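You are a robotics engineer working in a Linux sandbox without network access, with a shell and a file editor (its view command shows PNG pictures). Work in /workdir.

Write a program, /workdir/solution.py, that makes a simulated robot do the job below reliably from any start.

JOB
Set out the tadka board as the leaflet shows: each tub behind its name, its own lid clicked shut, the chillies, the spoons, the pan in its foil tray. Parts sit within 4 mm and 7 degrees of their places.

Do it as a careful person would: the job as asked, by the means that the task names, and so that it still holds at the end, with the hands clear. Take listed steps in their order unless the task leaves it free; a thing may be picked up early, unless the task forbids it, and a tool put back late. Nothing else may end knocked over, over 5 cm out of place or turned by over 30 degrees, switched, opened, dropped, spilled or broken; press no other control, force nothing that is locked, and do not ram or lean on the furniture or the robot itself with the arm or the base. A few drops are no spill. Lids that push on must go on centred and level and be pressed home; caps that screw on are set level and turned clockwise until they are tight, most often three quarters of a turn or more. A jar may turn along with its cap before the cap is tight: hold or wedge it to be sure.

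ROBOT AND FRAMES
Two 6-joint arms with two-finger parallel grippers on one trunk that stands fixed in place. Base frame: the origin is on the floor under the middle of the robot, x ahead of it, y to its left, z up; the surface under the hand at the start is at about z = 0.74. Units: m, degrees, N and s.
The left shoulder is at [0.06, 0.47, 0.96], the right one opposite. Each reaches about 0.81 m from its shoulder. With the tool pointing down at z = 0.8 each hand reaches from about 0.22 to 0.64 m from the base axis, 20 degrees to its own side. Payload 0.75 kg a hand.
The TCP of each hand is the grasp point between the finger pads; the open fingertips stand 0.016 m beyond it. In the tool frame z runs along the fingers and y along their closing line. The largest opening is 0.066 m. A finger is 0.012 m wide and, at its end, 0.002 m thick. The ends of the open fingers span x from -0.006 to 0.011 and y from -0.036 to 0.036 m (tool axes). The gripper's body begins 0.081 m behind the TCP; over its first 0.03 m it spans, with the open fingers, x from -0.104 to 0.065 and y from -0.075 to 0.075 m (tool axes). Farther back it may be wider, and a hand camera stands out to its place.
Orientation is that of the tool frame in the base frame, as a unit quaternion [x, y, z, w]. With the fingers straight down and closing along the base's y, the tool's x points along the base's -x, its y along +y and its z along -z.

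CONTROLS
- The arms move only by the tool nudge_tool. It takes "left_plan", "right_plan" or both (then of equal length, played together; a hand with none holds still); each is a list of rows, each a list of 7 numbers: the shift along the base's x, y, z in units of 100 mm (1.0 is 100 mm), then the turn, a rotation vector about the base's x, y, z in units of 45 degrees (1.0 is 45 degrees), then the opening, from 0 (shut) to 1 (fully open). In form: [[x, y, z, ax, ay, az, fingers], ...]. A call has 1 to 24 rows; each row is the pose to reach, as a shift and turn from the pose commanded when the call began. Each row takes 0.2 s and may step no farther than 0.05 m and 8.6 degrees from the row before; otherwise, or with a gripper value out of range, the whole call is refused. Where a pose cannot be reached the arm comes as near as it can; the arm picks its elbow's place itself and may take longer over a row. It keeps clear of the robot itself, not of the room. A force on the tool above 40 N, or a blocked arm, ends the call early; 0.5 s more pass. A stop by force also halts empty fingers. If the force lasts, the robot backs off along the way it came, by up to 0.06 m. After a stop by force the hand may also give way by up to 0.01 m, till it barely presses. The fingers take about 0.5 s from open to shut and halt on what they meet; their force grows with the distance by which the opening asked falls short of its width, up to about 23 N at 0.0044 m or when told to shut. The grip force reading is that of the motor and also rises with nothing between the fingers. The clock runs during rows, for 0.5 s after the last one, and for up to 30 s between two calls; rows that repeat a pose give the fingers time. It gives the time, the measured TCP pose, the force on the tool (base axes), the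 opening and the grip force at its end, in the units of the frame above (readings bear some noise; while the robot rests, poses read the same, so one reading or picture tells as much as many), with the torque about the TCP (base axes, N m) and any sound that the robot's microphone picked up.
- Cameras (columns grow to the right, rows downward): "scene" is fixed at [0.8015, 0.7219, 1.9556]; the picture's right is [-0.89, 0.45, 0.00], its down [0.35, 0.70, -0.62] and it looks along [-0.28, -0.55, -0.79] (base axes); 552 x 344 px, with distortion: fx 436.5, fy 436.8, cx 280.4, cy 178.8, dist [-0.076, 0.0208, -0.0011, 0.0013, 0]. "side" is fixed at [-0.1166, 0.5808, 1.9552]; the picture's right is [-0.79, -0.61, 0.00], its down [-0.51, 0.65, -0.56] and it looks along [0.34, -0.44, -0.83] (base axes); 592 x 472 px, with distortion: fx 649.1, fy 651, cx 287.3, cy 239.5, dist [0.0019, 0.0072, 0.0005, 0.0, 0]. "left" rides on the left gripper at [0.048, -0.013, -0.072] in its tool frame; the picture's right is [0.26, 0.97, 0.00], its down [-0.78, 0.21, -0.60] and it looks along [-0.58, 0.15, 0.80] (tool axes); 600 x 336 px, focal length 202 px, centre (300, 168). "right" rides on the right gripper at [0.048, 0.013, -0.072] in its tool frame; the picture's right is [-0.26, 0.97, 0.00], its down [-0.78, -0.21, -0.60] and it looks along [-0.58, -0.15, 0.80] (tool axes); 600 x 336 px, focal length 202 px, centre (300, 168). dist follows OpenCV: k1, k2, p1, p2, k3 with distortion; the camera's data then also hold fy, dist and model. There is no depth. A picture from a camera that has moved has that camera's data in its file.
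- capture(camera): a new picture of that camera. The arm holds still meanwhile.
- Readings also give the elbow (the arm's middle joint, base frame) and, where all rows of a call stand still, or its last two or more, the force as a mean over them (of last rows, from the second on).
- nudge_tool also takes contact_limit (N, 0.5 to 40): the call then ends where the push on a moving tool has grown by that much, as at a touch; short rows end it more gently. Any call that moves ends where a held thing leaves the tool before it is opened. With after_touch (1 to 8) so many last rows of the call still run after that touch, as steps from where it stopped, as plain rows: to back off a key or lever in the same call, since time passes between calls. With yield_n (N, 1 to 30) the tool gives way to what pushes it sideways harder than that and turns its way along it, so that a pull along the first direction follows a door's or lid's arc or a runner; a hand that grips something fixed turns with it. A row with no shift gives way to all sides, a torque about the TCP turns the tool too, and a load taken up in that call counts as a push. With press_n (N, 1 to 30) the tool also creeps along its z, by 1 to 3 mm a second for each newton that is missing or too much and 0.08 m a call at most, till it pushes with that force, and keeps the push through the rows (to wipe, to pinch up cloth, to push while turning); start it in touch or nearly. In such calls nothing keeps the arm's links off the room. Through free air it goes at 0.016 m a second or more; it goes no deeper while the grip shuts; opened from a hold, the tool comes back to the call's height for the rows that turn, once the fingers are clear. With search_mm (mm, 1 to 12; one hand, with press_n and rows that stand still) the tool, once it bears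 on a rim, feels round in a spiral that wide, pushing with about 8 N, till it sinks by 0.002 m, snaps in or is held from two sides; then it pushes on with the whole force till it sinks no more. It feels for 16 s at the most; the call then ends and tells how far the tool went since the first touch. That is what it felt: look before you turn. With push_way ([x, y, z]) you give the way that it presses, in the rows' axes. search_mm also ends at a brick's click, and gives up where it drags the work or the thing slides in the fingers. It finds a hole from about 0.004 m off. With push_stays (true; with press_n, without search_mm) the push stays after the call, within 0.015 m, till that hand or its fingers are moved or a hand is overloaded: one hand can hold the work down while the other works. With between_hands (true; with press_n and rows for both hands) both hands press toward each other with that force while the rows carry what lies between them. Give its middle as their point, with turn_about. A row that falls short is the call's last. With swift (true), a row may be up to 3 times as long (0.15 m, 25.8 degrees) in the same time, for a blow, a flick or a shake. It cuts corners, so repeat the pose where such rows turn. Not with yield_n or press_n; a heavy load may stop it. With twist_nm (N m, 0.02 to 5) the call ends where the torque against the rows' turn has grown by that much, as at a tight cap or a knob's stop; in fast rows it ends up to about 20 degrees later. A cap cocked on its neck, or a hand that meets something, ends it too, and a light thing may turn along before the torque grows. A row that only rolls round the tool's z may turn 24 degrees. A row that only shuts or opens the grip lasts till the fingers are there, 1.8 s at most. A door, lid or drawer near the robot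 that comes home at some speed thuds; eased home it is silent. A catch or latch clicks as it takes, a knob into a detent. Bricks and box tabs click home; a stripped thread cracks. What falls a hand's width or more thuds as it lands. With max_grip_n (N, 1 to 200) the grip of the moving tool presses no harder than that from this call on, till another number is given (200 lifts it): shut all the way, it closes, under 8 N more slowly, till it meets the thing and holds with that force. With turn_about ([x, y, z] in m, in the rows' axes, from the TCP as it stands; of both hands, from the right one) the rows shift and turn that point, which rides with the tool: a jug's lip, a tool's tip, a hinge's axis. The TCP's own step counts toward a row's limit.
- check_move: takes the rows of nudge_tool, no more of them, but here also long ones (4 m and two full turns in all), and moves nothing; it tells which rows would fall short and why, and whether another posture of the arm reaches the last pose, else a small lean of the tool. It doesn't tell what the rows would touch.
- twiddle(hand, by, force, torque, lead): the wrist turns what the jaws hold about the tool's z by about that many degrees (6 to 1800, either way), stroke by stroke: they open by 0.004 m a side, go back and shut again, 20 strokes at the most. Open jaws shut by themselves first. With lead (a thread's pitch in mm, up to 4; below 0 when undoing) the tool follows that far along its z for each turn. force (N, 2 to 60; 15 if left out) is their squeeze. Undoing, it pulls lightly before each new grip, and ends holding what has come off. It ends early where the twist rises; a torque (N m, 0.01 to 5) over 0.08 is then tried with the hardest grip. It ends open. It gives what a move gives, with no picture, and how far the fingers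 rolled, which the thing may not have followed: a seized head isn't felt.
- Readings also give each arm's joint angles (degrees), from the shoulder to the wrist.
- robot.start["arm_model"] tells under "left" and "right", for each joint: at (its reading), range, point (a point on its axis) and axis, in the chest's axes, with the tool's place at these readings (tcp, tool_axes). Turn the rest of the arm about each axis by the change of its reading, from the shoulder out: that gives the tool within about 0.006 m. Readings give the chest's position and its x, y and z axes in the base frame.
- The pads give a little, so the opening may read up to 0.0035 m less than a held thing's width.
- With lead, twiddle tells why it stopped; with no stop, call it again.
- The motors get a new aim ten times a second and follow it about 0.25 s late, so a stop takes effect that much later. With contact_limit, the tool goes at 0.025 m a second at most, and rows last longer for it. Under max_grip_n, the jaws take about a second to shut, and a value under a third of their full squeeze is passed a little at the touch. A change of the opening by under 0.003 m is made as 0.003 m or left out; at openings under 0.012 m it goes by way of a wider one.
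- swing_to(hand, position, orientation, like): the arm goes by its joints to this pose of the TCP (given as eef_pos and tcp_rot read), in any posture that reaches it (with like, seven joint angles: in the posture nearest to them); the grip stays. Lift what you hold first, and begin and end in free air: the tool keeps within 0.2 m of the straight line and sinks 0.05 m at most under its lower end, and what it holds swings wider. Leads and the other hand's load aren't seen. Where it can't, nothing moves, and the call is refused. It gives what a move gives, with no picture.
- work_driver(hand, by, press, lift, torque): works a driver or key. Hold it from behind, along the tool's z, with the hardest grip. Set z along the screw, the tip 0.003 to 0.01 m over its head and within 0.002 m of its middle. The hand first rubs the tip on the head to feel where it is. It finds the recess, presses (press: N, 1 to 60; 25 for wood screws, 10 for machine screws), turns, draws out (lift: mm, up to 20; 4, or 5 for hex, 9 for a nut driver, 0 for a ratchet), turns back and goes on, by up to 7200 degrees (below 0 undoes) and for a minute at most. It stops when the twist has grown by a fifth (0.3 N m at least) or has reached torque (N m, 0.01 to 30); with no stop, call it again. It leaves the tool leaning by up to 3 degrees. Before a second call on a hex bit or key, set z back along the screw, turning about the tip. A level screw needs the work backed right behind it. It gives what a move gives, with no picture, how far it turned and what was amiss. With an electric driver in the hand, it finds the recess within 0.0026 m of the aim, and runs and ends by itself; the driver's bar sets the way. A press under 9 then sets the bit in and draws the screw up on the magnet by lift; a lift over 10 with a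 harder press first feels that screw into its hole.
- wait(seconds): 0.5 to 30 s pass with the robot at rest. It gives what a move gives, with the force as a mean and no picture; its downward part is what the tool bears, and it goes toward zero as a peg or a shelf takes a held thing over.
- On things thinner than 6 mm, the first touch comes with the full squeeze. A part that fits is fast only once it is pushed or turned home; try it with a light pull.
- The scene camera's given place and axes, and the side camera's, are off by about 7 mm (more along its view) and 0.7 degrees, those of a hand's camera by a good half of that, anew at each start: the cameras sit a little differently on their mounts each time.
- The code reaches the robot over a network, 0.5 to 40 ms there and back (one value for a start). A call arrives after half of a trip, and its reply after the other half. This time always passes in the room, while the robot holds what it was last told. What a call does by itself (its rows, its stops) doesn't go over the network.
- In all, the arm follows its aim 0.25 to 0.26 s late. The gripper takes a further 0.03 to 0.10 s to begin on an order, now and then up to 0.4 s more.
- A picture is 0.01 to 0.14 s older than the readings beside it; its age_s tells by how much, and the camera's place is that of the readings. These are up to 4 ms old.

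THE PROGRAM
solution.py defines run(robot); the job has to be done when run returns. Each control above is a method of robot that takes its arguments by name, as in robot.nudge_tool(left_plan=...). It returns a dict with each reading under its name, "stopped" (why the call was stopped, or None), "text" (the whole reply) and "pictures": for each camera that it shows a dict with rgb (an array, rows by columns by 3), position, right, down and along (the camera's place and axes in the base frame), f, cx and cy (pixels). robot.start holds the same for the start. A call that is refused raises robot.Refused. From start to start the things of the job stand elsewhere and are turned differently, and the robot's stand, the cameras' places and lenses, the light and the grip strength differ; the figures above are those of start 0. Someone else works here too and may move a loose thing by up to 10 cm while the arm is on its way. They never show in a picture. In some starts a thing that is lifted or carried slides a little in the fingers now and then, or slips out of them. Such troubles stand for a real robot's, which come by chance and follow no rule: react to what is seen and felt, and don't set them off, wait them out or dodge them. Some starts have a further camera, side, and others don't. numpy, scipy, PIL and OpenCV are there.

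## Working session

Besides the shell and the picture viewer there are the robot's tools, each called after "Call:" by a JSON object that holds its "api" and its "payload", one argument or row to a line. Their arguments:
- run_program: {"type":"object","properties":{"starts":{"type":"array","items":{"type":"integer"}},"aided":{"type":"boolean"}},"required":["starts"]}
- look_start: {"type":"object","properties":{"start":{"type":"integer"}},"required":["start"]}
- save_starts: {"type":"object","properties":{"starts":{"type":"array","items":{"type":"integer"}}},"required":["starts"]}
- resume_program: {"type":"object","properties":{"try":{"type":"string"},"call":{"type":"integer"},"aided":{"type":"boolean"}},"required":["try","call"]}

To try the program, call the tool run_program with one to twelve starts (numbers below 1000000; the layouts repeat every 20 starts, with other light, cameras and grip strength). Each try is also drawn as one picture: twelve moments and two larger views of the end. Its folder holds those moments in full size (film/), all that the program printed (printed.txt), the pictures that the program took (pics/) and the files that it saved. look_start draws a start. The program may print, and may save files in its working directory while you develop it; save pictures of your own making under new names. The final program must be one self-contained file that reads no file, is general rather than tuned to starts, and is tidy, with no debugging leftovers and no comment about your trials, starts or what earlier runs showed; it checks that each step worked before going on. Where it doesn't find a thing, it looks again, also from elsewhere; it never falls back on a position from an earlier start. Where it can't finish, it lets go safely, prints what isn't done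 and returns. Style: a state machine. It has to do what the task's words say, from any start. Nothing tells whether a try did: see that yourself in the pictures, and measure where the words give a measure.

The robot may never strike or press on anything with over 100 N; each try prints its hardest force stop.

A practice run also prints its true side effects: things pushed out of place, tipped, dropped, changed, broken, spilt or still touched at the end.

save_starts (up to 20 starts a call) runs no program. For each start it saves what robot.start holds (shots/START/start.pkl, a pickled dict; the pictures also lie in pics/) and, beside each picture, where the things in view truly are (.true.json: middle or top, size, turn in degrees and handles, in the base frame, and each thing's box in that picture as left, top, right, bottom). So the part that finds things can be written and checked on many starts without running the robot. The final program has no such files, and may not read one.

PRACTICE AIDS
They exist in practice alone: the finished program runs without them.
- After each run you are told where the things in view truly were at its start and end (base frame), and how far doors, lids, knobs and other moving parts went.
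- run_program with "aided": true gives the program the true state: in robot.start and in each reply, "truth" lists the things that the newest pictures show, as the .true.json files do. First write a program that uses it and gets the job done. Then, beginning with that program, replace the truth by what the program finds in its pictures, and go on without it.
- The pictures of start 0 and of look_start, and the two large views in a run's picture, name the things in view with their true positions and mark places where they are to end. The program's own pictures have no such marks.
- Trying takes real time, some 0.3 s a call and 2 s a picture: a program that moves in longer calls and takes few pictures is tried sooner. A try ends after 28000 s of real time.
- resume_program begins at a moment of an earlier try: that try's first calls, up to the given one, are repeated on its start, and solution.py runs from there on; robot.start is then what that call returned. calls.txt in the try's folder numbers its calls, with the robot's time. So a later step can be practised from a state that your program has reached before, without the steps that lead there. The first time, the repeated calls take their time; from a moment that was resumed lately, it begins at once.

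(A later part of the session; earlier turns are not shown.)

```bash
cd /workdir && cat src/30_arm.py src/40_find.py
```

```text
# ----------------------------------------------------------------------------------------------
# The arms: where they truly are, and how to bring their soft joints to a pose.
# ----------------------------------------------------------------------------------------------
def kalman(covariance, jacobian, miss, noise):
    """The correction of a filter's state for one measurement, and the covariance after it."""
    gain = np.linalg.solve(jacobian @ covariance @ jacobian.T + noise, jacobian @ covariance).T
    keep = np.eye(len(covariance)) - gain @ jacobian
    return gain @ miss, keep @ covariance @ keep.T + gain @ noise @ gain.T


def lever(offset):
    """Carries a twist over to a point that lies this offset away."""
    matrix = np.eye(6)
    matrix[3:, :3] = np.cross(np.eye(3), offset).T
    return matrix


def read_tool(hand, reply):
    return pose(reply[hand + "_eef_pos"], Rotation.from_quat(reply[hand + "_tcp_rot"]).as_matrix())


def read_camera(picture):
    axes = np.array([picture["right"], picture["down"], picture["along"]]).T
    return pose(picture["position"], Rotation.from_matrix(axes).as_matrix())


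class Calibration:
    """Learns the errors of joint readings, arm bases and camera mounts, and where the board lies."""
    FIRST = {"left": 0, "right": 18}
    BOARD = slice(36, 39)

    def __init__(self, start):
        self.mounts = {hand: inverse(read_tool(hand, start)) @ read_camera(start["pictures"][hand])
                       for hand in SIDES}
        self.state = np.zeros(39)
        joints = np.array([0.9, 0.7, 0.7, 2.8, 1.0, 1.5]) * DEG
        base = np.r_[[0.3 * DEG] * 3, [1.5 * MM] * 3]
        mount = np.r_[[0.4 * DEG] * 3, 4 * MM, 4 * MM, 7 * MM]
        self.covariance = np.diag(np.r_[joints, base, mount, joints, base, mount, 1, 1, 1] ** 2)
        self.loosen_board(0.0)

    def errors(self, hand):
        """The joint offsets, the base's twist and the mount's twist."""
        return self.state[self.FIRST[hand]:][:18].reshape(3, 6)

    @property
    def board(self):
        x, y, yaw = self.state[self.BOARD]
        return pose([x, y, BOARD_TOP], rot_z(yaw))

    def loosen_board(self, shift, place=None):
        """Keeps what was learnt so far, but allows that the board has moved by about this much."""
        if place is not None:
            self.state[self.BOARD] = place[0, 3], place[1, 3], yaw_of(place)
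        self.covariance[self.BOARD, self.BOARD] += np.diag([shift, shift, shift / 0.15]) ** 2
        self.prior, self.information, self.sightings = self.state.copy(), np.linalg.inv(self.covariance), []

    def base(self, hand):
        return twisted(np.eye(4), self.errors(hand)[1], shoulder(hand))

    def tool(self, hand, q):
        return self.base(hand) @ forward(hand, q + self.errors(hand)[0])[0]

    def joints(self, hand, tool):
        return joints_for(hand, inverse(self.base(hand)) @ tool) - self.errors(hand)[0]

    def mount(self, hand):
        return twisted(self.mounts[hand], self.errors(hand)[2], self.mounts[hand][:3, 3])

    def camera(self, hand, q):
        return self.tool(hand, q) @ self.mount(hand)

    def camera_jacobian(self, hand, q, mount_only=False):
        tool, joints = forward(hand, q + self.errors(hand)[0])
        eye = self.camera(hand, q)[:3, 3]
        jacobian = np.zeros((6, len(self.state)))
        block = jacobian[:, self.FIRST[hand]:][:, :18]
        block[:, 12:] = np.kron(np.eye(2), tool[:3, :3])
        if not mount_only:
            block[:, :6] = lever(eye - tool[:3, 3]) @ joints
            block[:, 6:12] = lever(eye - shoulder(hand))
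            jacobian[:, self.BOARD] = -lever(eye - self.board[:3, 3])[:, [3, 4, 2]]
        return jacobian

    def doubt(self, hand, q):
        """The covariance of the camera's twist against the board."""
        jacobian = self.camera_jacobian(hand, q)
        return jacobian @ self.covariance @ jacobian.T

    def learn(self, view, fit, mount_only=False):
        """Takes in the board, or the hand's own fingers, as fitted in a view."""
        hand, q, carry = view.hand, view.q, lever(view.eye - fit.centre)
        noise = 2 * carry @ fit.covariance @ carry.T + spread(0.08 * DEG, 0.3 * MM)
        if not mount_only:
            miss = twist_between(self.camera(hand, q), self.board @ inverse(fit.place) @ view.camera)
            if miss @ np.linalg.solve(self.doubt(hand, q) + noise, miss) > 60:
                self.loosen_board(norm(miss[3:]) + 0.15 * norm(miss[:3]))
        else:
            turn = np.kron(np.eye(2), self.tool(hand, q)[:3, :3])
            noise = turn @ noise @ turn.T
        self.sightings.append((hand, q, mount_only, inverse(fit.place) @ view.camera, np.linalg.inv(noise)))
        for round_ in range(3):
            normal, pull = self.information.copy(), self.information @ (self.prior - self.state)
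            for hand, q, mount_only, camera, information in self.sightings:
                landmark = self.tool(hand, q) if mount_only else self.board
                miss = twist_between(self.camera(hand, q), landmark @ camera)
                trust = 1 / max(1.0, miss @ information @ miss / 20) if round_ else 1.0
                jacobian = self.camera_jacobian(hand, q, mount_only)
                normal += trust * jacobian.T @ information @ jacobian
                pull += trust * jacobian.T @ information @ miss
            self.covariance = np.linalg.inv(normal)
            self.state = self.state + self.covariance @ pull


class Servo:
    """Tracks the pose that an arm is told to hold, and how far each joint sags and trails behind it."""
    SAG = np.array([0.0, -1.0, -0.5, 0.0, 0.25, 0.0]) * DEG
    PLAY = np.array([0.1, 0.76, 0.47, 0.15, 0.2, 0.11]) * DEG
    STILL = 0.1 * DEG
    STIFFNESS = np.array([43.0, 265.0, 227.0, 10.0, 37.0, 10.0])

    def __init__(self, hand, q):
        self.hand = hand
        self.sag, self.play = self.SAG.copy(), self.PLAY.copy()
        self.aim = forward(hand, q + self.sag)[0]
        self.covariance = np.diag(np.r_[[0.7 * DEG] * 3, [4 * MM] * 3, 0.5 * self.PLAY, 0.2 * self.PLAY] ** 2)

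    def aim_for(self, q, change):
        """What to ask for so that the joints, moving by `change`, come to rest at q."""
        return forward(self.hand, q + self.sag + self.play * np.clip(change / self.STILL, -1, 1))[0]

    def loosen(self, sag=0.0, aim=0.0):
        self.covariance += np.diag(np.r_[np.zeros(3), [aim] * 3, sag * self.PLAY, np.zeros(6)] ** 2)

    def lose_track(self, q):
        self.aim = forward(self.hand, q + self.sag)[0]
        self.loosen(aim=6 * MM)

    def learn(self, q, change, travel):
        """Takes in where the joints came to rest in free air after a last move by `change`."""
        self.loosen(sag=0.05 + 0.7 * math.sqrt(travel))
        lag = joints_for(self.hand, self.aim) - q - self.sag
        moved = np.abs(change) > 1.5 * self.STILL
        way = np.where(moved, np.sign(change), np.sign(lag))
        taut = moved | (np.abs(lag) > self.play)
        if np.abs(lag).max() > 4 * DEG:
            self.lose_track(q)
            return
        if not taut.any():
            return
        per_twist = np.linalg.pinv(forward(self.hand, q)[1], 0.01)
        noise = per_twist @ spread(0.14 * DEG, 0.5 * MM) @ per_twist.T + np.eye(6) * (0.03 * DEG) ** 2
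        jacobian = np.c_[-per_twist[:, :3] @ self.aim[:3, :3], -per_twist[:, 3:], np.eye(6), np.diag(way)]
        step, self.covariance = kalman(self.covariance, jacobian[taut], (lag - way * self.play)[taut],
                                       noise[np.ix_(taut, taut)])
        self.aim = pose(self.aim[:3, 3] + step[3:6], self.aim[:3, :3] @ from_rotvec(step[:3]))
        self.sag = self.sag + step[6:12]
        self.play = np.clip(self.play + step[12:], 0.4 * self.PLAY, 2 * self.PLAY)


def heading_of(hand, tool):
    """The tool's heading, counted so that the wrist needn't pass its stop between two headings."""
    x, y, _ = tool[:3, 3] - shoulder(hand)
    outward = math.atan2(y, x)
    return outward + wrap(yaw_of(tool[:3, :3] @ rot_y(math.pi)) - outward)


def between(hand, first, second, share):
    """A pose on the straight way between two, with heading and lean changing evenly."""
    headings = [heading_of(hand, tool) for tool in (first, second)]
    leans = [pose(tool[:3, 3], rot_z(-heading) @ tool[:3, :3]) for tool, heading in zip((first, second), headings)]
    middle = blend(*leans, share)
    return pose(middle[:3, 3], rot_z(headings[0] + share * (headings[1] - headings[0])) @ middle[:3, :3])


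def steps_along(hand, corners, stride):
    """Poses along the corners, at most a stride apart, that set out and arrive gently."""
    lengths = []
    for first, second in zip(corners, corners[1:]):
        turn = abs(heading_of(hand, second) - heading_of(hand, first))
        turn += abs(tilt_of(second) - tilt_of(first))
        twist = twist_between(first, second)
        lengths.append(max(norm(twist[3:]) / stride, max(turn, norm(twist[:3])) / min(6 * DEG, 5 * stride)))
    steps = []
    for first, second, length in zip(corners, corners[1:], lengths):
        count = math.ceil(length + 1) if length > 1 else 1
        pace = np.minimum(1.0, 0.5 * np.minimum(np.arange(count) + 1, count - np.arange(count)))
        steps += [between(hand, first, second, share) for share in np.cumsum(pace) / pace.sum()]
    return steps


class Setback(Exception):
    """A step has not worked."""


class Arm:
    """One arm, moved in true coordinates."""

    def __init__(self, robot, hand, calibration):
        self.robot, self.hand, self.calibration = robot, hand, calibration
        self.sounds = []
        self.read(robot.start)
        self.servo = Servo(hand, self.q)
        self.opening = self.width

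    def read(self, reply):
        side = -SIDES[self.hand]
        angles = np.radians(reply[self.hand + "_joint angles"])[[0, 1, 3, 4, 5, 6]] * [side, 1, 1, side, 1, side]
        tool, jacobian = forward(self.hand, angles)
        weights = np.r_[[0.7] * 3, [12.0] * 3]
        jacobian, miss = jacobian * weights[:, None], twist_between(tool, read_tool(self.hand, reply)) * weights
        self.q = angles + np.linalg.solve(jacobian.T @ jacobian + np.eye(6), jacobian.T @ miss)
        self.width = reply[self.hand + "_gripper_width"]
        self.reply = reply
        if reply.get("heard"):
            self.sounds.append(str(reply["heard"]))

    def clicked(self):
        return any("snap" in sound or "click" in sound for sound in self.sounds)

    @property
    def tool(self):
        return self.calibration.tool(self.hand, self.q)

    def joints(self, tools):
        return self.calibration.joints(self.hand, np.asarray(tools))

    def can_follow(self, tools):
        joints = self.joints(tools)
        return slack(joints).min() > 0 and np.abs(np.diff(joints, axis=0)).max(initial=0) < 40 * DEG

    def aims_along(self, tools):
        joints = np.vstack([self.q, self.joints(tools)])
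        changes = np.diff(joints, axis=0)
        for k in range(1, len(changes)):
            changes[k] += 0.7 * np.clip(changes[k - 1], -self.servo.STILL, self.servo.STILL)
        return [self.servo.aim_for(q, change) for q, change in zip(joints[1:], changes)], changes[-1]

    def rows(self, aims):
        share = min(1.0, self.opening / FULL_OPENING)
        twists = [twist_between(self.servo.aim, aim) for aim in aims]
        return [np.r_[twist[3:] / 0.1, twist[:3] / (45 * DEG), share].tolist() for twist in twists]

    def send(self, aims, **options):
        """Plays the aims in as many calls as they need."""
        spaced = [self.servo.aim]
        for aim in aims:
            last, twist = spaced[-1], twist_between(spaced[-1], aim)
            count = 1 + int(max(norm(twist[:3]) / (8.4 * DEG), norm(twist[3:]) / 0.048))
            spaced += [blend(last, aim, (k + 1) / count) for k in range(count)]
        del spaced[0]
        while spaced:
            count = min(24, len(spaced))
            while norm(to_rotvec(spaced[count - 1][:3, :3] @ self.servo.aim[:3, :3].T)) > 140 * DEG:
                count -= 1
            batch, spaced = spaced[:count], spaced[count:]
            self.read(self.robot.nudge_tool(**{self.hand + "_plan": self.rows(batch)}, **options))
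            self.servo.aim = batch[-1]
            self.check_reply()

    def check_reply(self):
        if self.reply["stopped"] or "out of reach" in self.reply["text"]:
            self.servo.lose_track(self.q)
            raise Setback(f"the {self.hand} arm was stopped: {self.reply['stopped'] or 'out of reach'}")

    def move(self, *corners, stride=0.03, free=True, **options):
        """Goes along straight lines through the corners. Unless `free`, the tool may touch things."""
        before, tools = self.q, steps_along(self.hand, [self.tool, *corners], stride)
        aims, change = self.aims_along(tools)
        self.send(aims, **options)
        if free:
            if len(tools) <= 2:
                change = self.q - before
            self.servo.learn(self.q, change, np.abs(self.q - before).max())

    def settle(self, target, sideways=0.7 * MM, height=1.2 * MM, tries=4):
        """Corrects the tool till it rests at the target, and tells whether it does."""
        for left in range(tries, -1, -1):
            miss = twist_between(self.tool, target)
            if norm(miss[3:5]) < sideways and abs(miss[5]) < height and norm(miss[:3]) < 1 * DEG:
                return True
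            if left:
                self.move(target)
        return False

    def push_down(self, contact, force):
        """Presses straight down with about this force where the tool, at the pose `contact`, is borne."""
        q = self.joints(contact)
        bend = -force * forward(self.hand, q)[1][5] / self.servo.STIFFNESS
        aim = self.servo.aim_for(q + bend, bend)
        self.send([blend(self.servo.aim, aim, 0.5), aim])

    def relax(self):
        """Asks for the pose that the tool has, so that it stops pushing on what it touches."""
        self.send([self.servo.aim_for(self.q, np.zeros(6))])

    def set_opening(self, opening, rows=1, **options):
        self.opening = opening
        self.send([self.servo.aim] * rows, **options)

    def picture(self):
        return self.robot.capture(camera=self.hand)["pictures"][self.hand]

    def view(self, picture, q):
        """A picture that was taken at these joint angles, with the fingers left out."""
        view = View(picture, self.calibration.camera(self.hand, q), self.hand, q)
        cover_fingers(view, self.calibration.tool(self.hand, q), self.width)
        return view

    def calibrate_mount(self, pictures):
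        view, fit = fit_fingers(pictures, self.calibration.mounts[self.hand])
        view.hand, view.q = self.hand, self.q
        if fit.share > 0.6:
            self.calibration.learn(view, fit, mount_only=True)


def move_together(arms, paths):
    """Takes both tools along their paths in step."""
    aims = [arm.aims_along(path)[0] for arm, path in zip(arms, paths)]
    for first in range(0, len(aims[0]), 24):
        batches = [some[first:first + 24] for some in aims]
        reply = arms[0].robot.nudge_tool(**{arm.hand + "_plan": arm.rows(batch) for arm, batch in zip(arms, batches)})
        for arm, batch in zip(arms, batches):
            arm.read(reply)
            arm.servo.aim = batch[-1]
        if reply["stopped"]:
            for arm in arms:
                arm.servo.lose_track(arm.q)
            return


# ----------------------------------------------------------------------------------------------
# Finding a thing anywhere on the table.
# ----------------------------------------------------------------------------------------------
TABLE_AREA = np.array([[0.18, -0.62], [0.82, 0.62]])
SIGHT = 0.45


def area_round(point, reach):
    return np.clip([point[:2] - reach, point[:2] + reach], *TABLE_AREA)


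def clearance(points, solids):
    return np.min([solid.distance(points) for solid in solids] + [np.ones(points.shape[:-1])], 0)


def likely_places(thing, views, solids, rest, height, area, count):
    """The poses, lying in this way, at which the thing's outline best agrees with the views."""
    xs, ys = (np.arange(low, high + thing.grain, thing.grain) for low, high in area.T)
    grid = np.stack(np.meshgrid(xs, ys, [height], indexing="ij"), -1).reshape(-1, 3)
    vacant = clearance(grid + UP * apply(rest.attitude, thing.middle)[2], solids) > 0
    yaws = np.arange(rest.yaws) * rest.period / rest.yaws
    outline = thing.shape(thing.typical_eye).placed(rest.attitude)
    outline = outline[outline.points[:, 2] >= rest.hidden].thinned(30 + round(200 * thing.reach))
    few = outline.thinned(7)
    total, weight = np.zeros((2, len(grid), len(yaws)), np.float32)
    for view in views:
        slopes = view.slopes(outline.paint, 0.5 * thing.grain / MM)
        offsets = view.eye - grid
        distances = np.linalg.norm(offsets, axis=1)
        ahead = vacant & (-offsets @ view.camera[:3, 2] > 0.4 * distances) & (distances < SIGHT + thing.reach)
        cells, turns = np.nonzero(ahead[:, None] & (total > 0.15 * (weight - 0.6)))
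        for first in range(0, len(cells), 8000):
            cell, turn = cells[first:first + 8000], turns[first:first + 8000]
            facing = np.arctan2(offsets[cell, 1], offsets[cell, 0]) if rest.yaws == 1 else yaws[turn]
            agreed, seen = sweep(view, slopes, few, grid[cell], facing)
            hopeful = agreed > 0.17 * seen
            agreed[hopeful], seen[hopeful] = sweep(view, slopes, outline, grid[cell[hopeful]], facing[hopeful])
            nearness = np.minimum(1, (0.25 + thing.reach) / distances[cell]) ** 2
            total[cell, turn] += agreed * nearness
            weight[cell, turn] += seen * nearness
    scores = (total - 0.2 * weight) / (weight.max(1, keepdims=True) + 1)
    best = peaks_of(scores.max(1).reshape(len(xs), -1), count)
    return [pose(grid[cell], rot_z(yaws[scores[cell].argmax()])) @ rest.attitude
            for cell in best if scores[cell].max() > 0]


def views_of(thing, place, views, solids, count):
    """The views that show most of the thing from nearest."""
    points = apply(place, thing.shape(thing.typical_eye).thinned(24).points)
    worth = [view.sees(points, solids).mean() / norm(view.eye - points.mean(0)) for view in views]
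    return [views[k] for k in np.argsort(worth)[::-1][:count] if worth[k] > 0.3 / (SIGHT + thing.reach)]


def fit_thing(thing, guess, views, solids, search=0, leeway=None):
    """Fits a thing that rests about as guessed."""
    views = views_of(thing, guess, views, solids, 5)
    if not views:
        return Fit(guess, guess[:3, 3])
    return fit_outline(views, thing.shape, guess, thing.leeway if leeway is None else leeway,
                       apply(guess, thing.middle), search, solids, tries=2)


def find(thing, views, solids, area):
    """The fit of the thing if the views show it in this area, else None."""
    for rest in thing.rests:
        for height in rest.heights:
            fits = []
            for guess in likely_places(thing, views, solids, rest, height, area, 6):
                socket = [Solid(pose(guess[:3, 3]), (0.03, 0.03, rest.hidden))] if rest.hidden > 0 else []
                fits.append(fit_thing(thing, guess, views, solids + socket, 12 if thing.grain > 8 * MM else 0))
            fits.sort(key=lambda fit: -fit.matched / (fit.seen + 60) * min(1, 2 * fit.painted))
            if fits and thing.accepts(fits[0]):
                return fits[0]
    return None
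```

```bash
cd /workdir && cat src/45_scene.py src/50_plan.py src/55_drag.py
```

```text
TABLE_SOLID = Solid(pose((0.5, 0, 0)), (1.0, 2.0, TABLE))
TRUNK = Solid(pose((0, 0, TABLE)), (0.35, 1.3, 0.095))


class Scene:
    """What is known of the table: the board, the parts in the leaflet's order, and what they came on."""

    def __init__(self, calibration):
        self.calibration = calibration
        self.board, self.holder = Board("tadka board"), Holder("spoon holder")
        self.mats = [Mat("mat of the tubs"), Mat("mat of the pan")]
        self.tubs = [Tub(colour) for colour in WELLS]
        self.lids = [Lid(tub) for tub in self.tubs]
        self.chillies = [Chilli(f"{side} chilli", x) for side, x in zip(("left", "middle", "right"), GROOVES)]
        self.spoons = [Spoon("large spoon", SLOTS[0], 129.7, 20.7, 15.0),
                       Spoon("medium spoon", SLOTS[1], 117.6, 14.4, 10.3),
                       Spoon("small spoon", SLOTS[2], 106.2, 9.0, 6.0)]
        self.foil = Foil()
        self.pan = Pan(self.foil)
        middle_first = self.spoons[1:] + self.spoons[:1]
        self.steps = [self.tubs, self.lids, self.chillies, middle_first, [self.foil], [self.pan]]
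        self.parts = [self.pan, self.foil, *self.tubs, *self.lids, *self.chillies, *self.spoons]
        self.keep_out = [TRUNK]

    def loose_solids(self, *but):
        return [solid for thing in (*self.parts, self.holder) if thing not in but for solid in thing.solids()]

    def obstacles(self, *but):
        return self.loose_solids(*but) + self.board.solids()[2:] + self.keep_out

    def supports(self):
        return [TABLE_SOLID, *self.board.solids()[:1], *(solid for mat in self.mats for solid in mat.solids())]

    def blinds(self, thing):
        """What may hide the thing from a camera."""
        return self.loose_solids(thing) + self.board.solids()[::2]

    def on_board(self, place):
        return self.board.solids()[0].distance(place[:3, 3] * (1, 1, 0) + UP * (BOARD_TOP - 0.01)) < 0

    def board_moved(self, place):
        for part in self.parts:
            if part.place is not None and self.board.place is not None and self.on_board(part.place):
                part.place = place @ inverse(self.board.place) @ part.place
        self.board.place = place

    def watch_board(self, view):
        """Learns what the view tells of the board and the arm; tells whether it showed the board."""
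        calibration, board, solids = self.calibration, self.board, self.loose_solids()
        view.camera, fit = calibration.camera(view.hand, view.q), None
        if board.place is not None:
            doubt = 2 * calibration.doubt(view.hand, view.q) + spread(1 * DEG, 4 * MM)
            fit = fit_outline([view], board.shape, board.place, doubt, view.eye, 30, solids, 3)
            if fit.seen < (60 if fit.share > 0.8 else 120 if fit.share > 0.65 else 200):
                return False
        if fit is None or fit.share <= 0.65:
            fit = find(board, [view], [], TABLE_AREA if fit is None else area_round(board.centre, 0.14))
            if fit is None or fit.seen < 200:
                return False
            calibration.loosen_board(0.1, fit.place)
        calibration.learn(view, fit)
        view.camera = calibration.camera(view.hand, view.q)
        self.board_moved(calibration.board)
        return True

    def note(self, thing, place, views):
        """Records a fitted place; a tub's turn comes from its label, a standing spoon's from its holder."""
        if isinstance(thing, Tub):
            place = thing.read_label(place, views, self.blinds(thing))
            if self.on_board(place):
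                self.lids[self.tubs.index(thing)].goal[:2, 3] = (inverse(self.board.place) @ place)[:2, 3]
        elif isinstance(thing, Spoon) and clearance(place[:3, 3], self.holder.solids()) < 5 * MM:
            place = spun(place, wrap(2 * (yaw_of(self.holder.place) - yaw_of(place))) / 2, place[:3, 3])
        thing.place = place

    def search(self, thing, views, area):
        solids = self.board.solids() if thing is self.holder else self.blinds(thing)
        fit = find(thing, views, solids, area)
        if fit is not None:
            self.note(thing, fit.place, views)

    def search_all(self, views):
        """Finds whatever is missing."""
        for part in self.parts:
            if part.place is None:
                self.search(part, views, TABLE_AREA)
        standing = [spoon for spoon in self.spoons if spoon.place is not None and tilt_of(spoon.place) < 20 * DEG]
        for thing, load in ((self.holder, standing), (self.mats[0], self.tubs + self.lids),
                            (self.mats[1], [self.pan, self.foil, *self.chillies, *standing])):
            centres = [part.centre for part in load if part.place is not None and not self.on_board(part.place)]
            if thing.place is None and centres:
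                self.search(thing, views, area_round(np.mean(centres, 0), 0.06))

    def fence_off(self):
        """Keeps the hands out of the space behind the work, where the leaflet leans."""
        back = max(apply(thing.place, thing.points)[:, 0].max()
                   for thing in (self.board, *self.parts) if thing.place is not None)
        self.keep_out = [TRUNK, Solid(pose((back + 0.11, 0, TABLE - 0.02), rot_y(18 * DEG)), (0.1, 0.55, 0.45))]

    def refit(self, thing, views):
        """Fits the thing near its known place, level or else askew; tells whether it is there."""
        solids = self.blinds(thing)
        leeway = thing.leeway.copy()
        if self.on_board(thing.place):
            leeway[5, 5] = (0.6 * MM) ** 2
        fit = fit_thing(thing, thing.place, views, solids, 20, leeway)
        if fit.share < 0.7:
            askew = fit_thing(thing, thing.place, views, solids, 20, leeway + spread([0.15, 0.15, 0], 5 * MM))
            fit = askew if askew.merit > 1.4 * fit.merit else fit
        if not thing.accepts(fit):
            return False
        self.note(thing, fit.place, views)
        return True

    def check_neighbours(self, part, view):
        """Brings the things round a part up to date; tells whether none of them is plainly gone."""
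        all_there, level = True, spread([0, 0, 4 * DEG], [4 * MM, 4 * MM, 0])
        for thing in (self.holder, *self.parts):
            if thing is part or thing.place is None or self.on_board(thing.place):
                continue
            if norm(thing.centre - part.centre) < thing.reach + 0.08:
                whole = len(thing.shape(apply(inverse(thing.place), view.eye)))
                fit = fit_thing(thing, thing.place, [view], self.blinds(thing), 14, np.minimum(level, thing.leeway))
                if thing.accepts(fit) and fit.seen > 0.5 * whole:
                    thing.place = fit.place
                elif fit.seen > 0.7 * whole and fit.share < 0.3:
                    thing.lose()
                    all_there = False
        return all_there


# ----------------------------------------------------------------------------------------------
# Planning: which hand takes a thing by which grasp, and along which way it goes.
# ----------------------------------------------------------------------------------------------
STANDOFF = 0.05
LEAST_SLACK = 7 * DEG


def room_at(tools, points, needs, solids):
    """For each tool pose, the least spare room between these points of the tool and the solids."""
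    world = points @ np.swapaxes(tools[:, :3, :3], 1, 2) + tools[:, None, :3, 3]
    low, high = world.min((0, 1)), world.max((0, 1))
    near = [solid for solid in solids
            if norm(np.clip(solid.place[:3, 3], low, high) - solid.place[:3, 3]) < norm(solid.size) + 0.03]
    return (clearance(world, near) - needs).min(1)


def freedom(arm, tools):
    """From 0 (not at all) to 1, how freely the arm reaches these poses and those just above and behind."""
    stages = np.array([tools, backed(tools, STANDOFF), raised(tools, 0.06)])
    least = slack(arm.joints(stages)).min(0)
    return np.minimum(1, least / (25 * DEG)) * (least > LEAST_SLACK) * (tools[..., 2, 2] < -0.35)


def ease(arm, tools, gape, supports, obstacles, wanted=True):
    """From 0 (impossible) to 1, how easily the arm takes or leaves something at each of these poses."""
    scores = freedom(arm, tools) * wanted
    able = np.flatnonzero(scores)
    if len(able):
        tools, gripper = tools[able], gripper_points(gape)
        room = np.min([room_at(stage, *gripper, obstacles) for stage in (tools, backed(tools, 0.02), raised(tools, 0.03))]
                      + [room_at(backed(tools, STANDOFF), *gripper_points(FULL_OPENING), obstacles)], 0)
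        clear = (room > 0) & (room_at(tools, *gripper, supports) > 0)
        scores[able] *= clear * np.minimum(1, 0.3 + room / (10 * MM))
    return scores


def route(arm, start, target, solids, width, load=()):
    """The corners of the lowest clear way to the target, or None. load: points that the tool carries."""
    points, needs = gripper_points(width)
    points, needs = np.vstack([points, *load]), np.r_[needs, np.full(len(load), 2 * MM)]
    for height in min(start[2, 3], target[2, 3]) + np.arange(0, 0.25, 0.01):
        first, last = (raised(tool, max(0.0, height - tool[2, 3])) for tool in (start, target))
        middle = between(arm.hand, first, last, 0.5)
        outward = unit((middle[:3, 3] - shoulder(arm.hand)) * (1, 1, 0))
        for detour in [[]] + [[shifted(middle, outward * step)] for step in (0.05, -0.05, 0.1, -0.1, 0.16, -0.16)]:
            corners = [start, first, *detour, last, target]
            if arm.can_follow(steps_along(arm.hand, corners, 0.03)):
                level = np.array([first, *steps_along(arm.hand, corners[1:-1], 0.02)])
                if room_at(level, points, needs, solids).min() > 7 * MM:
                    return [corner for before, corner in zip(corners, corners[1:])
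                            if norm(twist_between(before, corner)) > 2 * MM] or [target]
                break
    return None


def viewpoint(point, heading, lean, distance):
    """The tool's pose from which the camera sees the point just below the fingertips."""
    rotation = tool_rotation(heading, lean)
    return pose(point - rotation @ (CAMERA + distance * rot_y(-22 * DEG) @ UP), rotation)


@dataclass
class Transfer:
    """One hand's way with a part, between two places that are given in the board's frame."""
    arm: Arm
    grasp: np.ndarray
    origin: np.ndarray
    target: np.ndarray


class Planner:
    """Finds the easiest way for a part to its goal, by way of another place if one grasp won't do."""
    GOOD = 0.25

    def __init__(self, scene, arms, part):
        self.scene, self.arms, self.part = scene, arms, part
        self.supports, self.obstacles = scene.supports(), scene.obstacles(part, part.base)

    def eases(self, place, wanted=(True, True)):
        return np.array([ease(arm, place @ self.part.tools, self.part.gape, self.supports, self.obstacles, want)
                         for arm, want in zip(self.arms, wanted)])

    def joined(self, first, second):
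        return np.minimum(first, second) ** 0.7 * np.maximum(first, second) ** 0.3 * self.part.liking

    def turns_of(self, place, count):
        return [spun(place, k * 2 * math.pi / count, apply(place, self.part.middle)) for k in range(count)]

    def goals(self):
        goal = self.scene.board.place @ self.part.goal
        return self.turns_of(goal, 8) if self.part.any_yaw else [goal]

    def stations(self):
        """Places where the part could be set down to take it anew."""
        part = self.part
        if isinstance(part, RoundPart):
            return self.turns_of(part.place, 12)[1:] + (self.turns_of(self.goals()[0], 12) if not part.any_yaw else [])
        rest = min(part.rests, key=lambda rest: norm(rest.attitude[2, :3] - part.place[2, :3]))
        if rest.hidden > 0:
            return []
        places = [pose(apply(mat.place, (x, y, 9 * MM))) @ rest.attitude for mat in self.scene.mats
                  if mat.place is not None for x in np.arange(-2, 3) * 0.045 for y in np.arange(-2, 3) * 0.03]
        return [place for spot in places if clearance(apply(spot, part.middle), self.obstacles) > 0.03
                for place in self.turns_of(spot, 12) if self.has_room(place)]

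    def has_room(self, place):
        points = apply(place, self.part.load)
        under = points * (1, 1, 0) + UP * (MAT_TOP - 1 * MM)
        return clearance(points, self.obstacles).min() > 12 * MM and clearance(under, self.supports[2:]).max() < 0

    def options(self):
        """Pairs of a target and how well each arm's grasps serve on the way by it."""
        here = self.eases(self.part.place)
        liked = here * self.part.liking
        wanted = liked > 0.5 * liked.max() if self.part.any_yaw else here > 0
        options = [(goal, self.joined(here, self.eases(goal, wanted))) for goal in self.goals()]
        if max(scores.max() for _, scores in options) < self.GOOD:
            ends = np.max([self.eases(goal) for goal in self.goals()], 0)
            for station in self.stations():
                there = self.eases(station, (here > 0) | (ends > 0))
                options.append((station, 0.5 * np.minimum(self.joined(here, there), self.joined(there, ends).max())))
        return options

    def plan(self):
        options, part = self.options(), self.part
        scores = np.array([scores for _, scores in options])
        for flat in np.argsort(-scores, axis=None)[:30]:
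            option, hand, grasp = np.unravel_index(flat, scores.shape)
            arm, tool, target = self.arms[hand], part.tools[grasp], options[option][0]
            if scores.flat[flat] > 0 and route(arm, part.place @ tool, target @ tool, self.supports + self.obstacles,
                                               part.girth, apply(inverse(tool), part.load)):
                to_board = inverse(self.scene.board.place)
                return Transfer(arm, tool, to_board @ part.place, to_board @ target)
        return None


class BoardPlanner:
    """Finds where the board is best worked on, and how both hands slide it there."""
    SQUARE = rot_z(-math.pi / 2)
    RIM = np.vstack([Outline().rectangle(-0.145, 0.145, -0.13, 0.13, -0.022, 0.012).points, *Board.clouds])

    def __init__(self, scene, arms):
        self.scene, self.arms = scene, arms
        self.supports = [scene.supports()[0], *scene.supports()[2:]]
        self.obstacles = scene.loose_solids() + scene.keep_out
        feet = [apply(thing.place, thing.clouds[0]) for thing in (scene.board, *scene.mats, *scene.parts)
                if thing.place is not None]
        self.nearest = np.vstack(feet)[:, 0].min() + 0.1

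    def handiness(self, board):
        """The mean share of its grasps by which a part reaches its goal; less if the board may overhang."""
        shares, pan = [], self.scene.pan
        if TRUNK.distance(np.vstack([apply(board @ pan.goal, pan.points), apply(board, self.RIM)])).min() < 18 * MM:
            return 0.0
        for part in self.scene.parts:
            if part.place is not None and not part.any_yaw:
                arm = min(self.arms, key=lambda arm: norm(part.centre - shoulder(arm.hand)))
                shares.append(freedom(arm, board @ part.goal @ part.tools) @ part.liking / part.liking.sum())
        overhang = max(0.0, self.nearest - board[0, 3])
        return math.exp(np.mean(np.log(np.array(shares or [1.0]) + 0.002)) - overhang / 0.1)

    def room(self, places):
        return room_at(np.array(places), self.RIM, 0.0, self.obstacles + self.supports[1:])

    def way_to(self, target):
        """The board's poses on a clear way to the target, turning where there is most room, or None."""
        start = self.scene.board.place
        pivots = target[:3, 3] + [(x, y, 0) for x in (0.0, 0.03) for y in np.arange(-15, 16) * 4 * MM]
        turning = np.min([self.room([pose(pivot, blend(start, target, share)[:3, :3]) for pivot in pivots])
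                          for share in np.linspace(0, 1, 13)], 0)
        pivot = pivots[turning.argmax()]
        for corners in ([start, target], [start, pose(pivot, start[:3, :3]), pose(pivot, target[:3, :3]), target]):
            way = [start]
            for first, second in zip(corners, corners[1:]):
                twist = twist_between(first, second)
                count = math.ceil(max(norm(twist[3:]) / (7 * MM), norm(twist[:3]) / (2.5 * DEG)))
                way += [blend(first, second, (k + 1) / count) for k in range(count)]
            room = self.room(way)
            if room.min() > min(room[0], 0.0) - 4 * MM:
                return way
        return None

    def way(self):
        """The way to a clearly handier place, or None if there is none."""
        start = self.scene.board.place
        places = [pose((x, y, BOARD_TOP), rotation) for rotation in (self.SQUARE, start[:3, :3])
                  for x in self.nearest + np.arange(-2, 8) * 0.018 for y in np.arange(-12, 9) * 0.01]
        places = [place for place, room in zip(places, self.room(places)) if room > 3 * MM]
        scores = [self.handiness(place) for place in places]
        least = 1.25 * self.handiness(start)
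        for k in np.argsort(scores)[::-1]:
            way = self.way_to(places[k]) if scores[k] > least else None
            if way:
                return way
        return None

    def grips(self, way):
        """A grasp for each hand, and the part of the way that they can go; None if there are none."""
        board, chosen = self.scene.board, []
        marks = sorted({*range(0, len(way), 4), len(way) - 1})
        for arm in self.arms:
            scores = [np.ones(len(board.tools))]
            for mark in marks:
                rail = board.body[2].placed(way[mark])
                scores.append(np.minimum(scores[-1], ease(arm, way[mark] @ board.tools, board.gape, self.supports,
                                                          self.obstacles + [rail], scores[-1] > 0)))
            chosen.append(np.array(scores[1:]) * board.liking)
        points = gripper_points(board.gape)[0][::3]
        for reached in range(len(marks) - 1, 0, -1):
            scores = np.minimum.outer(chosen[0][reached], chosen[1][reached])
            for flat in np.argsort(-scores, axis=None)[:np.count_nonzero(scores)]:
                left, right = (board.tools[k] for k in np.unravel_index(flat, scores.shape))
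                gaps = apply(left, points)[:, None] - apply(right, points)
                if norm(left[:3, 3] - right[:3, 3]) > 0.18 and np.linalg.norm(gaps, axis=-1).min() > 0.06:
                    return (left, right), way[:marks[reached] + 1]
        return None
```

```bash
cd /workdir && cat src/60_job.py
```

```text
# ----------------------------------------------------------------------------------------------
# The job, as a state machine.
# ----------------------------------------------------------------------------------------------
class State(enum.Enum):
    SURVEY = "look over the table, calibrate the arms and find the things"
    BRING_BOARD = "slide the board to where both hands reach it well"
    CHOOSE = "take up the next part of the leaflet"
    FIND = "look for a part that is not where it was thought to be"
    PLAN = "choose the hand, the grasp and the way"
    APPROACH = "go over the part and look at it from close by"
    GRASP = "take the part"
    CARRY = "bring it over its place"
    SET_DOWN = "lower it into its place and let go"
    PRESS = "press a lid till it clicks"
    CHECK = "see that the part sits where it should"
    INSPECT = "look the whole board over"
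    RECOVER = "come to a safe stand after a setback"
    FINISH = "take the hands away and report"
    END = "nothing more"


# Places of the right tool (x, y, z, heading, lean) that between them show its half of the table.
LOOKOUTS = ((0.37, -0.11, 1.00, 20, 10), (0.43, -0.09, 0.94, 80, 15), (0.41, -0.15, 0.93, -20, 30),
            (0.47, -0.11, 0.93, 45, 25), (0.31, -0.33, 0.97, 0, 5), (0.42, -0.33, 0.96, 0, 15),
            (0.54, -0.33, 0.96, 0, 20), (0.51, -0.43, 0.96, 80, 15), (0.51, -0.27, 0.96, -70, 15),
            (0.55, -0.31, 0.96, 140, 5))
PARKED = (0.30, -0.40, 1.05, -20, 0)
PRESS_FORCES, PRESS_GAPE = (10, 16, 22, 28, 34), 20 * MM
NUDGES = np.array([(0, 0), (0, 1.2), (0, -1.2), (0, 2.4), (0, -2.4), (1.6, 0), (-1.6, 0), (0, 3.6), (0, -3.6)]) * MM
MOST_TRIES = 9


def mirrored(hand, x, y, z, heading, lean):
    side = -SIDES[hand]
    return pose((x, side * y, z), tool_rotation(side * heading * DEG, lean * DEG))


class Job:
    def __init__(self, robot):
        self.robot = robot
        self.calibration = Calibration(robot.start)
        self.arms = [Arm(robot, hand, self.calibration) for hand in SIDES]
        self.scene = Scene(self.calibration)
        self.part = self.transfer = self.held = self.taken = None
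        self.tries = collections.Counter()

    def run(self):
        state = State.SURVEY
        while state is not State.END:
            try:
                state = getattr(self, state.name.lower())()
            except (Setback, self.robot.Refused) as setback:
                print(f"Setback on trying to {state.value} ({self.part.name if self.part else 'board'}): {setback}")
                self.tries[State.RECOVER] += 1
                stuck = state is State.FINISH or self.tries[State.RECOVER] > 60
                state = State.END if stuck and state is State.FINISH else State.FINISH if stuck else State.RECOVER

    # Moving and looking -----------------------------------------------------------------------
    def way(self, arm, target, extra=()):
        carried = [] if self.held is None else [self.part]
        load = apply(self.held, self.part.load) if carried else ()
        solids = self.scene.supports() + self.scene.obstacles(*carried) + list(extra)
        return route(arm, arm.tool, target, solids, max(arm.width, arm.opening), load)

    def travel(self, arm, target, extra=()):
        way = self.way(arm, target, extra)
        if way is None:
            raise Setback("there is no clear way")
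        arm.move(*way, stride=0.035 if self.held is None else 0.025)

    def park(self, *arms):
        for arm in arms:
            target = mirrored(arm.hand, *PARKED)
            if norm(arm.tool[:3, 3] - target[:3, 3]) > 0.03:
                self.travel(arm, target)

    def take_turn(self, arm):
        """Gives the table to this arm, with its fingers open."""
        self.park(*(other for other in self.arms if other is not arm))
        arm.opening = FULL_OPENING

    def look(self, arm):
        view = arm.view(arm.picture(), arm.q)
        self.scene.watch_board(view)
        return view

    def look_at(self, point, heading, distance=0.2, leans=(20, 35, 5)):
        """A view of the point from as near this heading as the nearer hand can have it: a list of one or none."""
        arm = min(self.arms, key=lambda arm: norm(point - shoulder(arm.hand))) if self.transfer is None else self.transfer.arm
        self.take_turn(arm)
        for turn, lean in itertools.product((0, 20, -20, 40, -40, 60, -60), leans):
            tool = viewpoint(point, heading + turn * DEG, lean * DEG, distance)
            if slack(arm.joints(tool)) > 12 * DEG and self.way(arm, tool):
                self.travel(arm, tool)
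                return [self.look(arm)]
        return []

    def overview(self):
        """For a part too large to be seen whole from where it is taken, a view from farther off."""
        if not self.part.large:
            return []
        heading = heading_of(self.transfer.arm.hand, self.part.place @ self.transfer.grasp)
        return self.look_at(apply(self.part.place, 0.02 * UP), heading, 0.19, (10, 25, -5))

    def tour(self):
        """Views of the whole table, each time from somewhat other places."""
        self.tries[State.SURVEY] += 1
        offset = 0.03 * min(1, self.tries[State.SURVEY] - 1) * bearings(2.4 * self.tries[State.SURVEY])
        views = []
        for arm in sorted(self.arms, key=lambda arm: -norm(arm.tool[:3, 3] - mirrored(arm.hand, *PARKED)[:3, 3])):
            self.take_turn(arm)
            shots = []
            for lookout in LOOKOUTS:
                tool = shifted(mirrored(arm.hand, *lookout), offset)
                while slack(arm.joints(tool)) < 10 * DEG and tool[0, 3] > 0.3:
                    tool = shifted(tool, 0.01 * unit((shoulder(arm.hand) - tool[:3, 3]) * (1, 1, 0)))
                if self.way(arm, tool):
                    self.travel(arm, tool)
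                    shots.append((arm.picture(), arm.q))
            if self.tries[State.SURVEY] == 1:
                arm.calibrate_mount([picture for picture, _ in shots])
            for shot in shots:
                views.append(arm.view(*shot))
                self.scene.watch_board(views[-1])
        for view in views:
            view.camera = self.calibration.camera(view.hand, view.q)
        return views

    # Holding a part ---------------------------------------------------------------------------
    def holds(self):
        arm, girth = self.transfer.arm, self.part.girth
        return arm.opening == 0 and max(0.4 * girth, girth - 6 * MM) < arm.width < self.part.gape - 4 * MM

    def tool_for(self, height, nudge=(0.0, 0.0)):
        """The tool's pose with the held part this high over its target."""
        if not self.holds():
            raise Setback("it has slipped out")
        return self.scene.board.place @ shifted(self.transfer.target, (*nudge, height)) @ inverse(self.held)

    def see_held(self, swivels=(0,)):
        """Looks how the part lies in the fingers now."""
        arm, part = self.transfer.arm, self.part
        part.place = arm.tool @ self.held
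        view = self.look(arm)
        tool, tip = arm.tool, apply(arm.tool, FINGERTIP)
        axes = np.kron(np.eye(2), tool[:3, :3])
        leeway = axes @ spread(np.array([1.2, 4, 1.2]) * DEG, np.array([3, 0.6, 3]) * MM) @ axes.T
        leeway[2, 2] += (np.ptp(part.swivels) * DEG / 15) ** 2
        fit = max((fit_outline([view], part.shape, spun(tool @ self.taken, turn * DEG, tip), leeway, tip, 20, tries=3)
                   for turn in swivels), key=lambda fit: fit.merit)
        if fit.share > 0.6 and fit.seen > 12:
            self.held = inverse(tool) @ (part.read_label(fit.place, [view], []) if isinstance(part, Tub) else fit.place)

    def lower(self, nudge):
        """Lowers the part till it is in or stands on something; gives its height over its target."""
        arm, part = self.transfer.arm, self.part
        height = part.socket + 4 * MM
        reached = arm.tool[2, 3] - self.tool_for(0)[2, 3]
        while height > part.drop:
            step = 5 * MM if height > part.socket - 8 * MM else 1.0
            step, before = min(step, height - part.drop), reached
            height -= step
            arm.move(self.tool_for(height, nudge), stride=0.008, free=False)
            reached = arm.tool[2, 3] - self.tool_for(0)[2, 3]
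            if step > 3 * MM and before - reached < 0.35 * step:
                break
        return reached

    def let_go(self, arm, gape):
        arm.set_opening(gape, rows=2)
        self.held = None
        self.calibration.loosen_board(0.5 * MM)
        arm.move(backed(arm.tool, 0.015), backed(arm.tool, STANDOFF), stride=0.02)

    # The states -------------------------------------------------------------------------------
    def survey(self):
        views = self.tour()
        if self.scene.board.place is None:
            return State.SURVEY if self.tries[State.SURVEY] < 3 else State.FINISH
        self.scene.search_all(views)
        self.scene.fence_off()
        return State.CHOOSE

    def bring_board(self):
        self.tries[State.BRING_BOARD] += 1
        board, planner = self.scene.board, BoardPlanner(self.scene, self.arms)
        way = planner.way()
        grips = way and planner.grips(way)
        if not grips:
            self.tries[State.BRING_BOARD] = MOST_TRIES
            return State.CHOOSE
        grasps, way = grips
        self.take_turn(self.arms[0])
        for arm, grasp in zip(self.arms, grasps):
            arm.opening = FULL_OPENING
            self.travel(arm, backed(board.place @ grasp, STANDOFF))
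            self.look(arm)
        if norm(twist_between(way[0], board.place)[3:]) > 8 * MM:
            return State.CHOOSE
        for arm, grasp in zip(self.arms, grasps):
            arm.set_opening(board.gape)
            arm.move(board.place @ grasp, stride=0.015, free=False)
            if not arm.settle(board.place @ grasp, 2.5 * MM, 3 * MM, tries=1):
                raise Setback("the fingers did not get round its wall")
        for arm in self.arms:
            arm.set_opening(0.0, rows=2, max_grip_n=30)
            if arm.width < 3 * MM:
                raise Setback("the fingers missed its wall")
        grasps = [inverse(way[0]) @ arm.tool for arm in self.arms]
        move_together(self.arms, [np.array(way[1:]) @ grasp for grasp in grasps])
        for arm in self.arms:
            arm.relax()
        felt = blend(*(arm.tool @ inverse(grasp) for arm, grasp in zip(self.arms, grasps)), 0.5)
        self.calibration.loosen_board(8 * MM, felt)
        self.scene.board_moved(self.calibration.board)
        for arm in self.arms:
            arm.set_opening(board.gape, rows=2)
        for arm in self.arms:
            self.let_go(arm, board.gape)
            arm.set_opening(FULL_OPENING)
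            self.look(arm)
        self.park(*self.arms[1:])
        self.look_at(board.place[:3, 3] + (0, 0.02, 0), -50 * DEG, 0.26)
        return State.CHOOSE

    def open_parts(self):
        """The parts of the leaflet's first unfinished step that can still be done."""
        for step in self.scene.steps:
            parts = [part for part in step if not part.done and self.tries[part] < MOST_TRIES
                     and (part.base is None or part.base.done)]
            if parts:
                return parts
        return []

    def choose(self):
        self.transfer = self.part = None
        for thing in (*self.scene.parts, self.scene.holder):
            if thing.place is None and self.tries[thing, State.FIND] < 3:
                self.part = thing
                return State.FIND
        if self.tries[State.BRING_BOARD] < 5 and not any(part.done for part in self.scene.parts):
            return State.BRING_BOARD
        parts = self.open_parts()
        if not parts:
            return State.INSPECT
        self.part = min(parts, key=lambda part: self.tries[part, State.PLAN])
        if self.part.place is None:
            self.tries[self.part] = MOST_TRIES
            return State.CHOOSE
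        return State.PLAN

    def find(self):
        thing = self.part
        self.tries[thing, State.FIND] += 1
        if thing.last_seen is not None:
            views, area = [], area_round(thing.last_seen, 0.15)
            for heading in (0, 70, -70):
                views += self.look_at(thing.last_seen, heading * DEG, 0.27)
            self.scene.search(thing, views, area)
            thing.last_seen = None
        else:
            self.scene.search_all(self.tour())
        if thing.place is not None:
            self.tries[thing, State.FIND] = 0
        return State.CHOOSE

    def plan(self):
        self.tries[self.part, State.PLAN] += 1
        if self.tries[self.part] >= MOST_TRIES or self.tries[self.part, State.PLAN] > 3 * MOST_TRIES:
            self.tries[self.part] = MOST_TRIES
            return State.CHOOSE
        self.transfer = Planner(self.scene, self.arms, self.part).plan()
        if self.transfer is None:
            raise Setback("no grasp will do")
        return State.APPROACH

    def approach(self):
        arm, part, scene = self.transfer.arm, self.part, self.scene
        planned = part.place
        views = self.overview()
        self.take_turn(arm)
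        self.travel(arm, backed(part.place @ self.transfer.grasp, STANDOFF))
        views.insert(0, self.look(arm))
        if not scene.refit(part, views):
            part.lose()
            return State.CHOOSE
        if not scene.check_neighbours(part, views[0]):
            return State.CHOOSE
        change = twist_between(planned, part.place)
        return State.PLAN if norm(change[3:]) > 8 * MM or norm(change[:3]) > 10 * DEG else State.GRASP

    def grasp(self):
        arm, part, grasp = self.transfer.arm, self.part, self.transfer.grasp
        self.tries[part] += 1
        tool = part.place @ grasp
        arm.set_opening(part.gape)
        arm.move(backed(tool, 0.022), tool, stride=0.015, free=False)
        if not (arm.settle(tool, 1.6 * MM, 2 * MM, tries=2) or arm.settle(tool, 3 * MM, 3.5 * MM, tries=1)):
            raise Setback("the fingers did not get round it")
        arm.set_opening(0.0, rows=2, max_grip_n=part.squeeze)
        if not self.holds():
            raise Setback("the fingers missed it")
        off = twist_between(np.eye(4), inverse(arm.tool) @ tool) * (0, 1, 0, 1, 0, 1)
        self.held = self.taken = twisted(inverse(grasp), off, np.zeros(3))
        if len(part.swivels) > 1:
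            self.see_held(part.swivels)
            self.taken, part.place = self.held, arm.tool @ self.held
        self.transfer.origin = inverse(self.scene.board.place) @ part.place
        arm.sounds.clear()
        arm.move(raised(tool, 0.02), stride=0.012, free=False)
        return State.CARRY

    def carry(self):
        self.travel(self.transfer.arm, self.tool_for(self.part.socket + 0.016))
        return State.SET_DOWN

    def set_down(self):
        arm, part = self.transfer.arm, self.part
        for nudge in NUDGES:
            for _ in range(3):
                self.see_held()
                above = self.tool_for(part.socket + 4 * MM, nudge)
                near = norm(twist_between(arm.tool, above)[3:]) < 3 * MM
                arm.settle(above)
                if near:
                    break
            if self.lower(nudge) < 5.5 * MM:
                part.place = arm.tool @ self.held
                part.place[2, 3] = (self.scene.board.place @ self.transfer.target)[2, 3]
                self.let_go(arm, part.gape)
                return State.CHECK
            arm.move(above, stride=0.008, free=False)
        raise Setback("it does not go in")

    def press(self):
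        arm, lid = self.transfer.arm, self.part
        self.tries[lid] += 1
        top = apply(lid.place, lid.HEIGHT * UP)
        outward = math.atan2(*(top - shoulder(arm.hand))[1::-1])
        turns, leans = np.radians(list(itertools.product((0, 20, -20), (0, 10, 20, 30, 40, 50)))).T
        tools = np.array([pose(top, tool_rotation(outward + turn, lean)) @ pose(-FINGER_EDGES[1])
                          for turn, lean in zip(turns, leans)])
        scores = ease(arm, tools, PRESS_GAPE, [], self.scene.obstacles(lid, lid.base)) * np.exp(-turns ** 2 - leans)
        if not scores.any():
            raise Setback("the fingers can't get at it")
        tool = tools[scores.argmax()]
        arm.opening = PRESS_GAPE
        self.travel(arm, raised(tool, 0.02))
        arm.settle(raised(tool, 6 * MM), 1 * MM, 2 * MM)
        arm.move(raised(tool, -3 * MM), stride=0.006, free=False)
        for force in PRESS_FORCES:
            arm.push_down(tool, force)
            if arm.clicked():
                break
        arm.move(tool, raised(tool, 0.02), backed(tool, STANDOFF), stride=0.02, free=False)
        self.calibration.loosen_board(1 * MM)
        lid.place = raised(lid.place, -2 * MM * arm.clicked())
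        return State.CHECK

    def check(self):
        arm, part, scene = self.transfer.arm, self.part, self.scene
        arm.set_opening(FULL_OPENING)
        views = [self.look(arm)]
        views = self.overview() + views
        if not scene.refit(part, views):
            part.lose()
            return State.CHOOSE
        if not part.sits(scene.board.place, strict=self.tries[part] < 3):
            return State.PLAN
        if isinstance(part, Lid) and not arm.clicked():
            return State.PRESS if self.tries[part] < MOST_TRIES else State.CHOOSE
        part.done = True
        return State.CHOOSE

    def inspect(self):
        scene, board = self.scene, self.scene.board.place
        views = []
        for x, y in ((0.074, -0.03), (0.074, 0.06), (-0.073, -0.07), (-0.073, 0.07)):
            views += self.look_at(apply(board, (x, y, 0.02)), yaw_of(board) + math.pi / 2, 0.2, (30, 45, 15))
        for part in scene.parts:
            if part.done:
                scene.refit(part, views)
        return State.FINISH

    def recover(self):
        part, transfer = self.part, self.transfer
        self.tries[part] += 1
        if self.held is not None:
            if self.holds() and transfer.target is not transfer.origin:
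                transfer.target = transfer.origin
                return State.CARRY
            if self.holds():
                self.lower(NUDGES[0])
            part.place, self.held = transfer.arm.tool @ self.held, None
            part.lose()
        for arm in self.arms:
            if arm.tool[2, 3] < 0.9:
                arm.relax()
                self.let_go(arm, min(FULL_OPENING, max(arm.opening, arm.width + 10 * MM)))
        return State.CHOOSE

    def finish(self):
        for arm in self.arms:
            arm.opening = FULL_OPENING
            self.park(arm)
        return State.END


def run(robot):
    job = Job(robot)
    job.run()
    missing = [part.name for step in job.scene.steps for part in step if not part.done]
    print("Not done: " + ", ".join(missing) if missing else "The tadka board is set out.")
```

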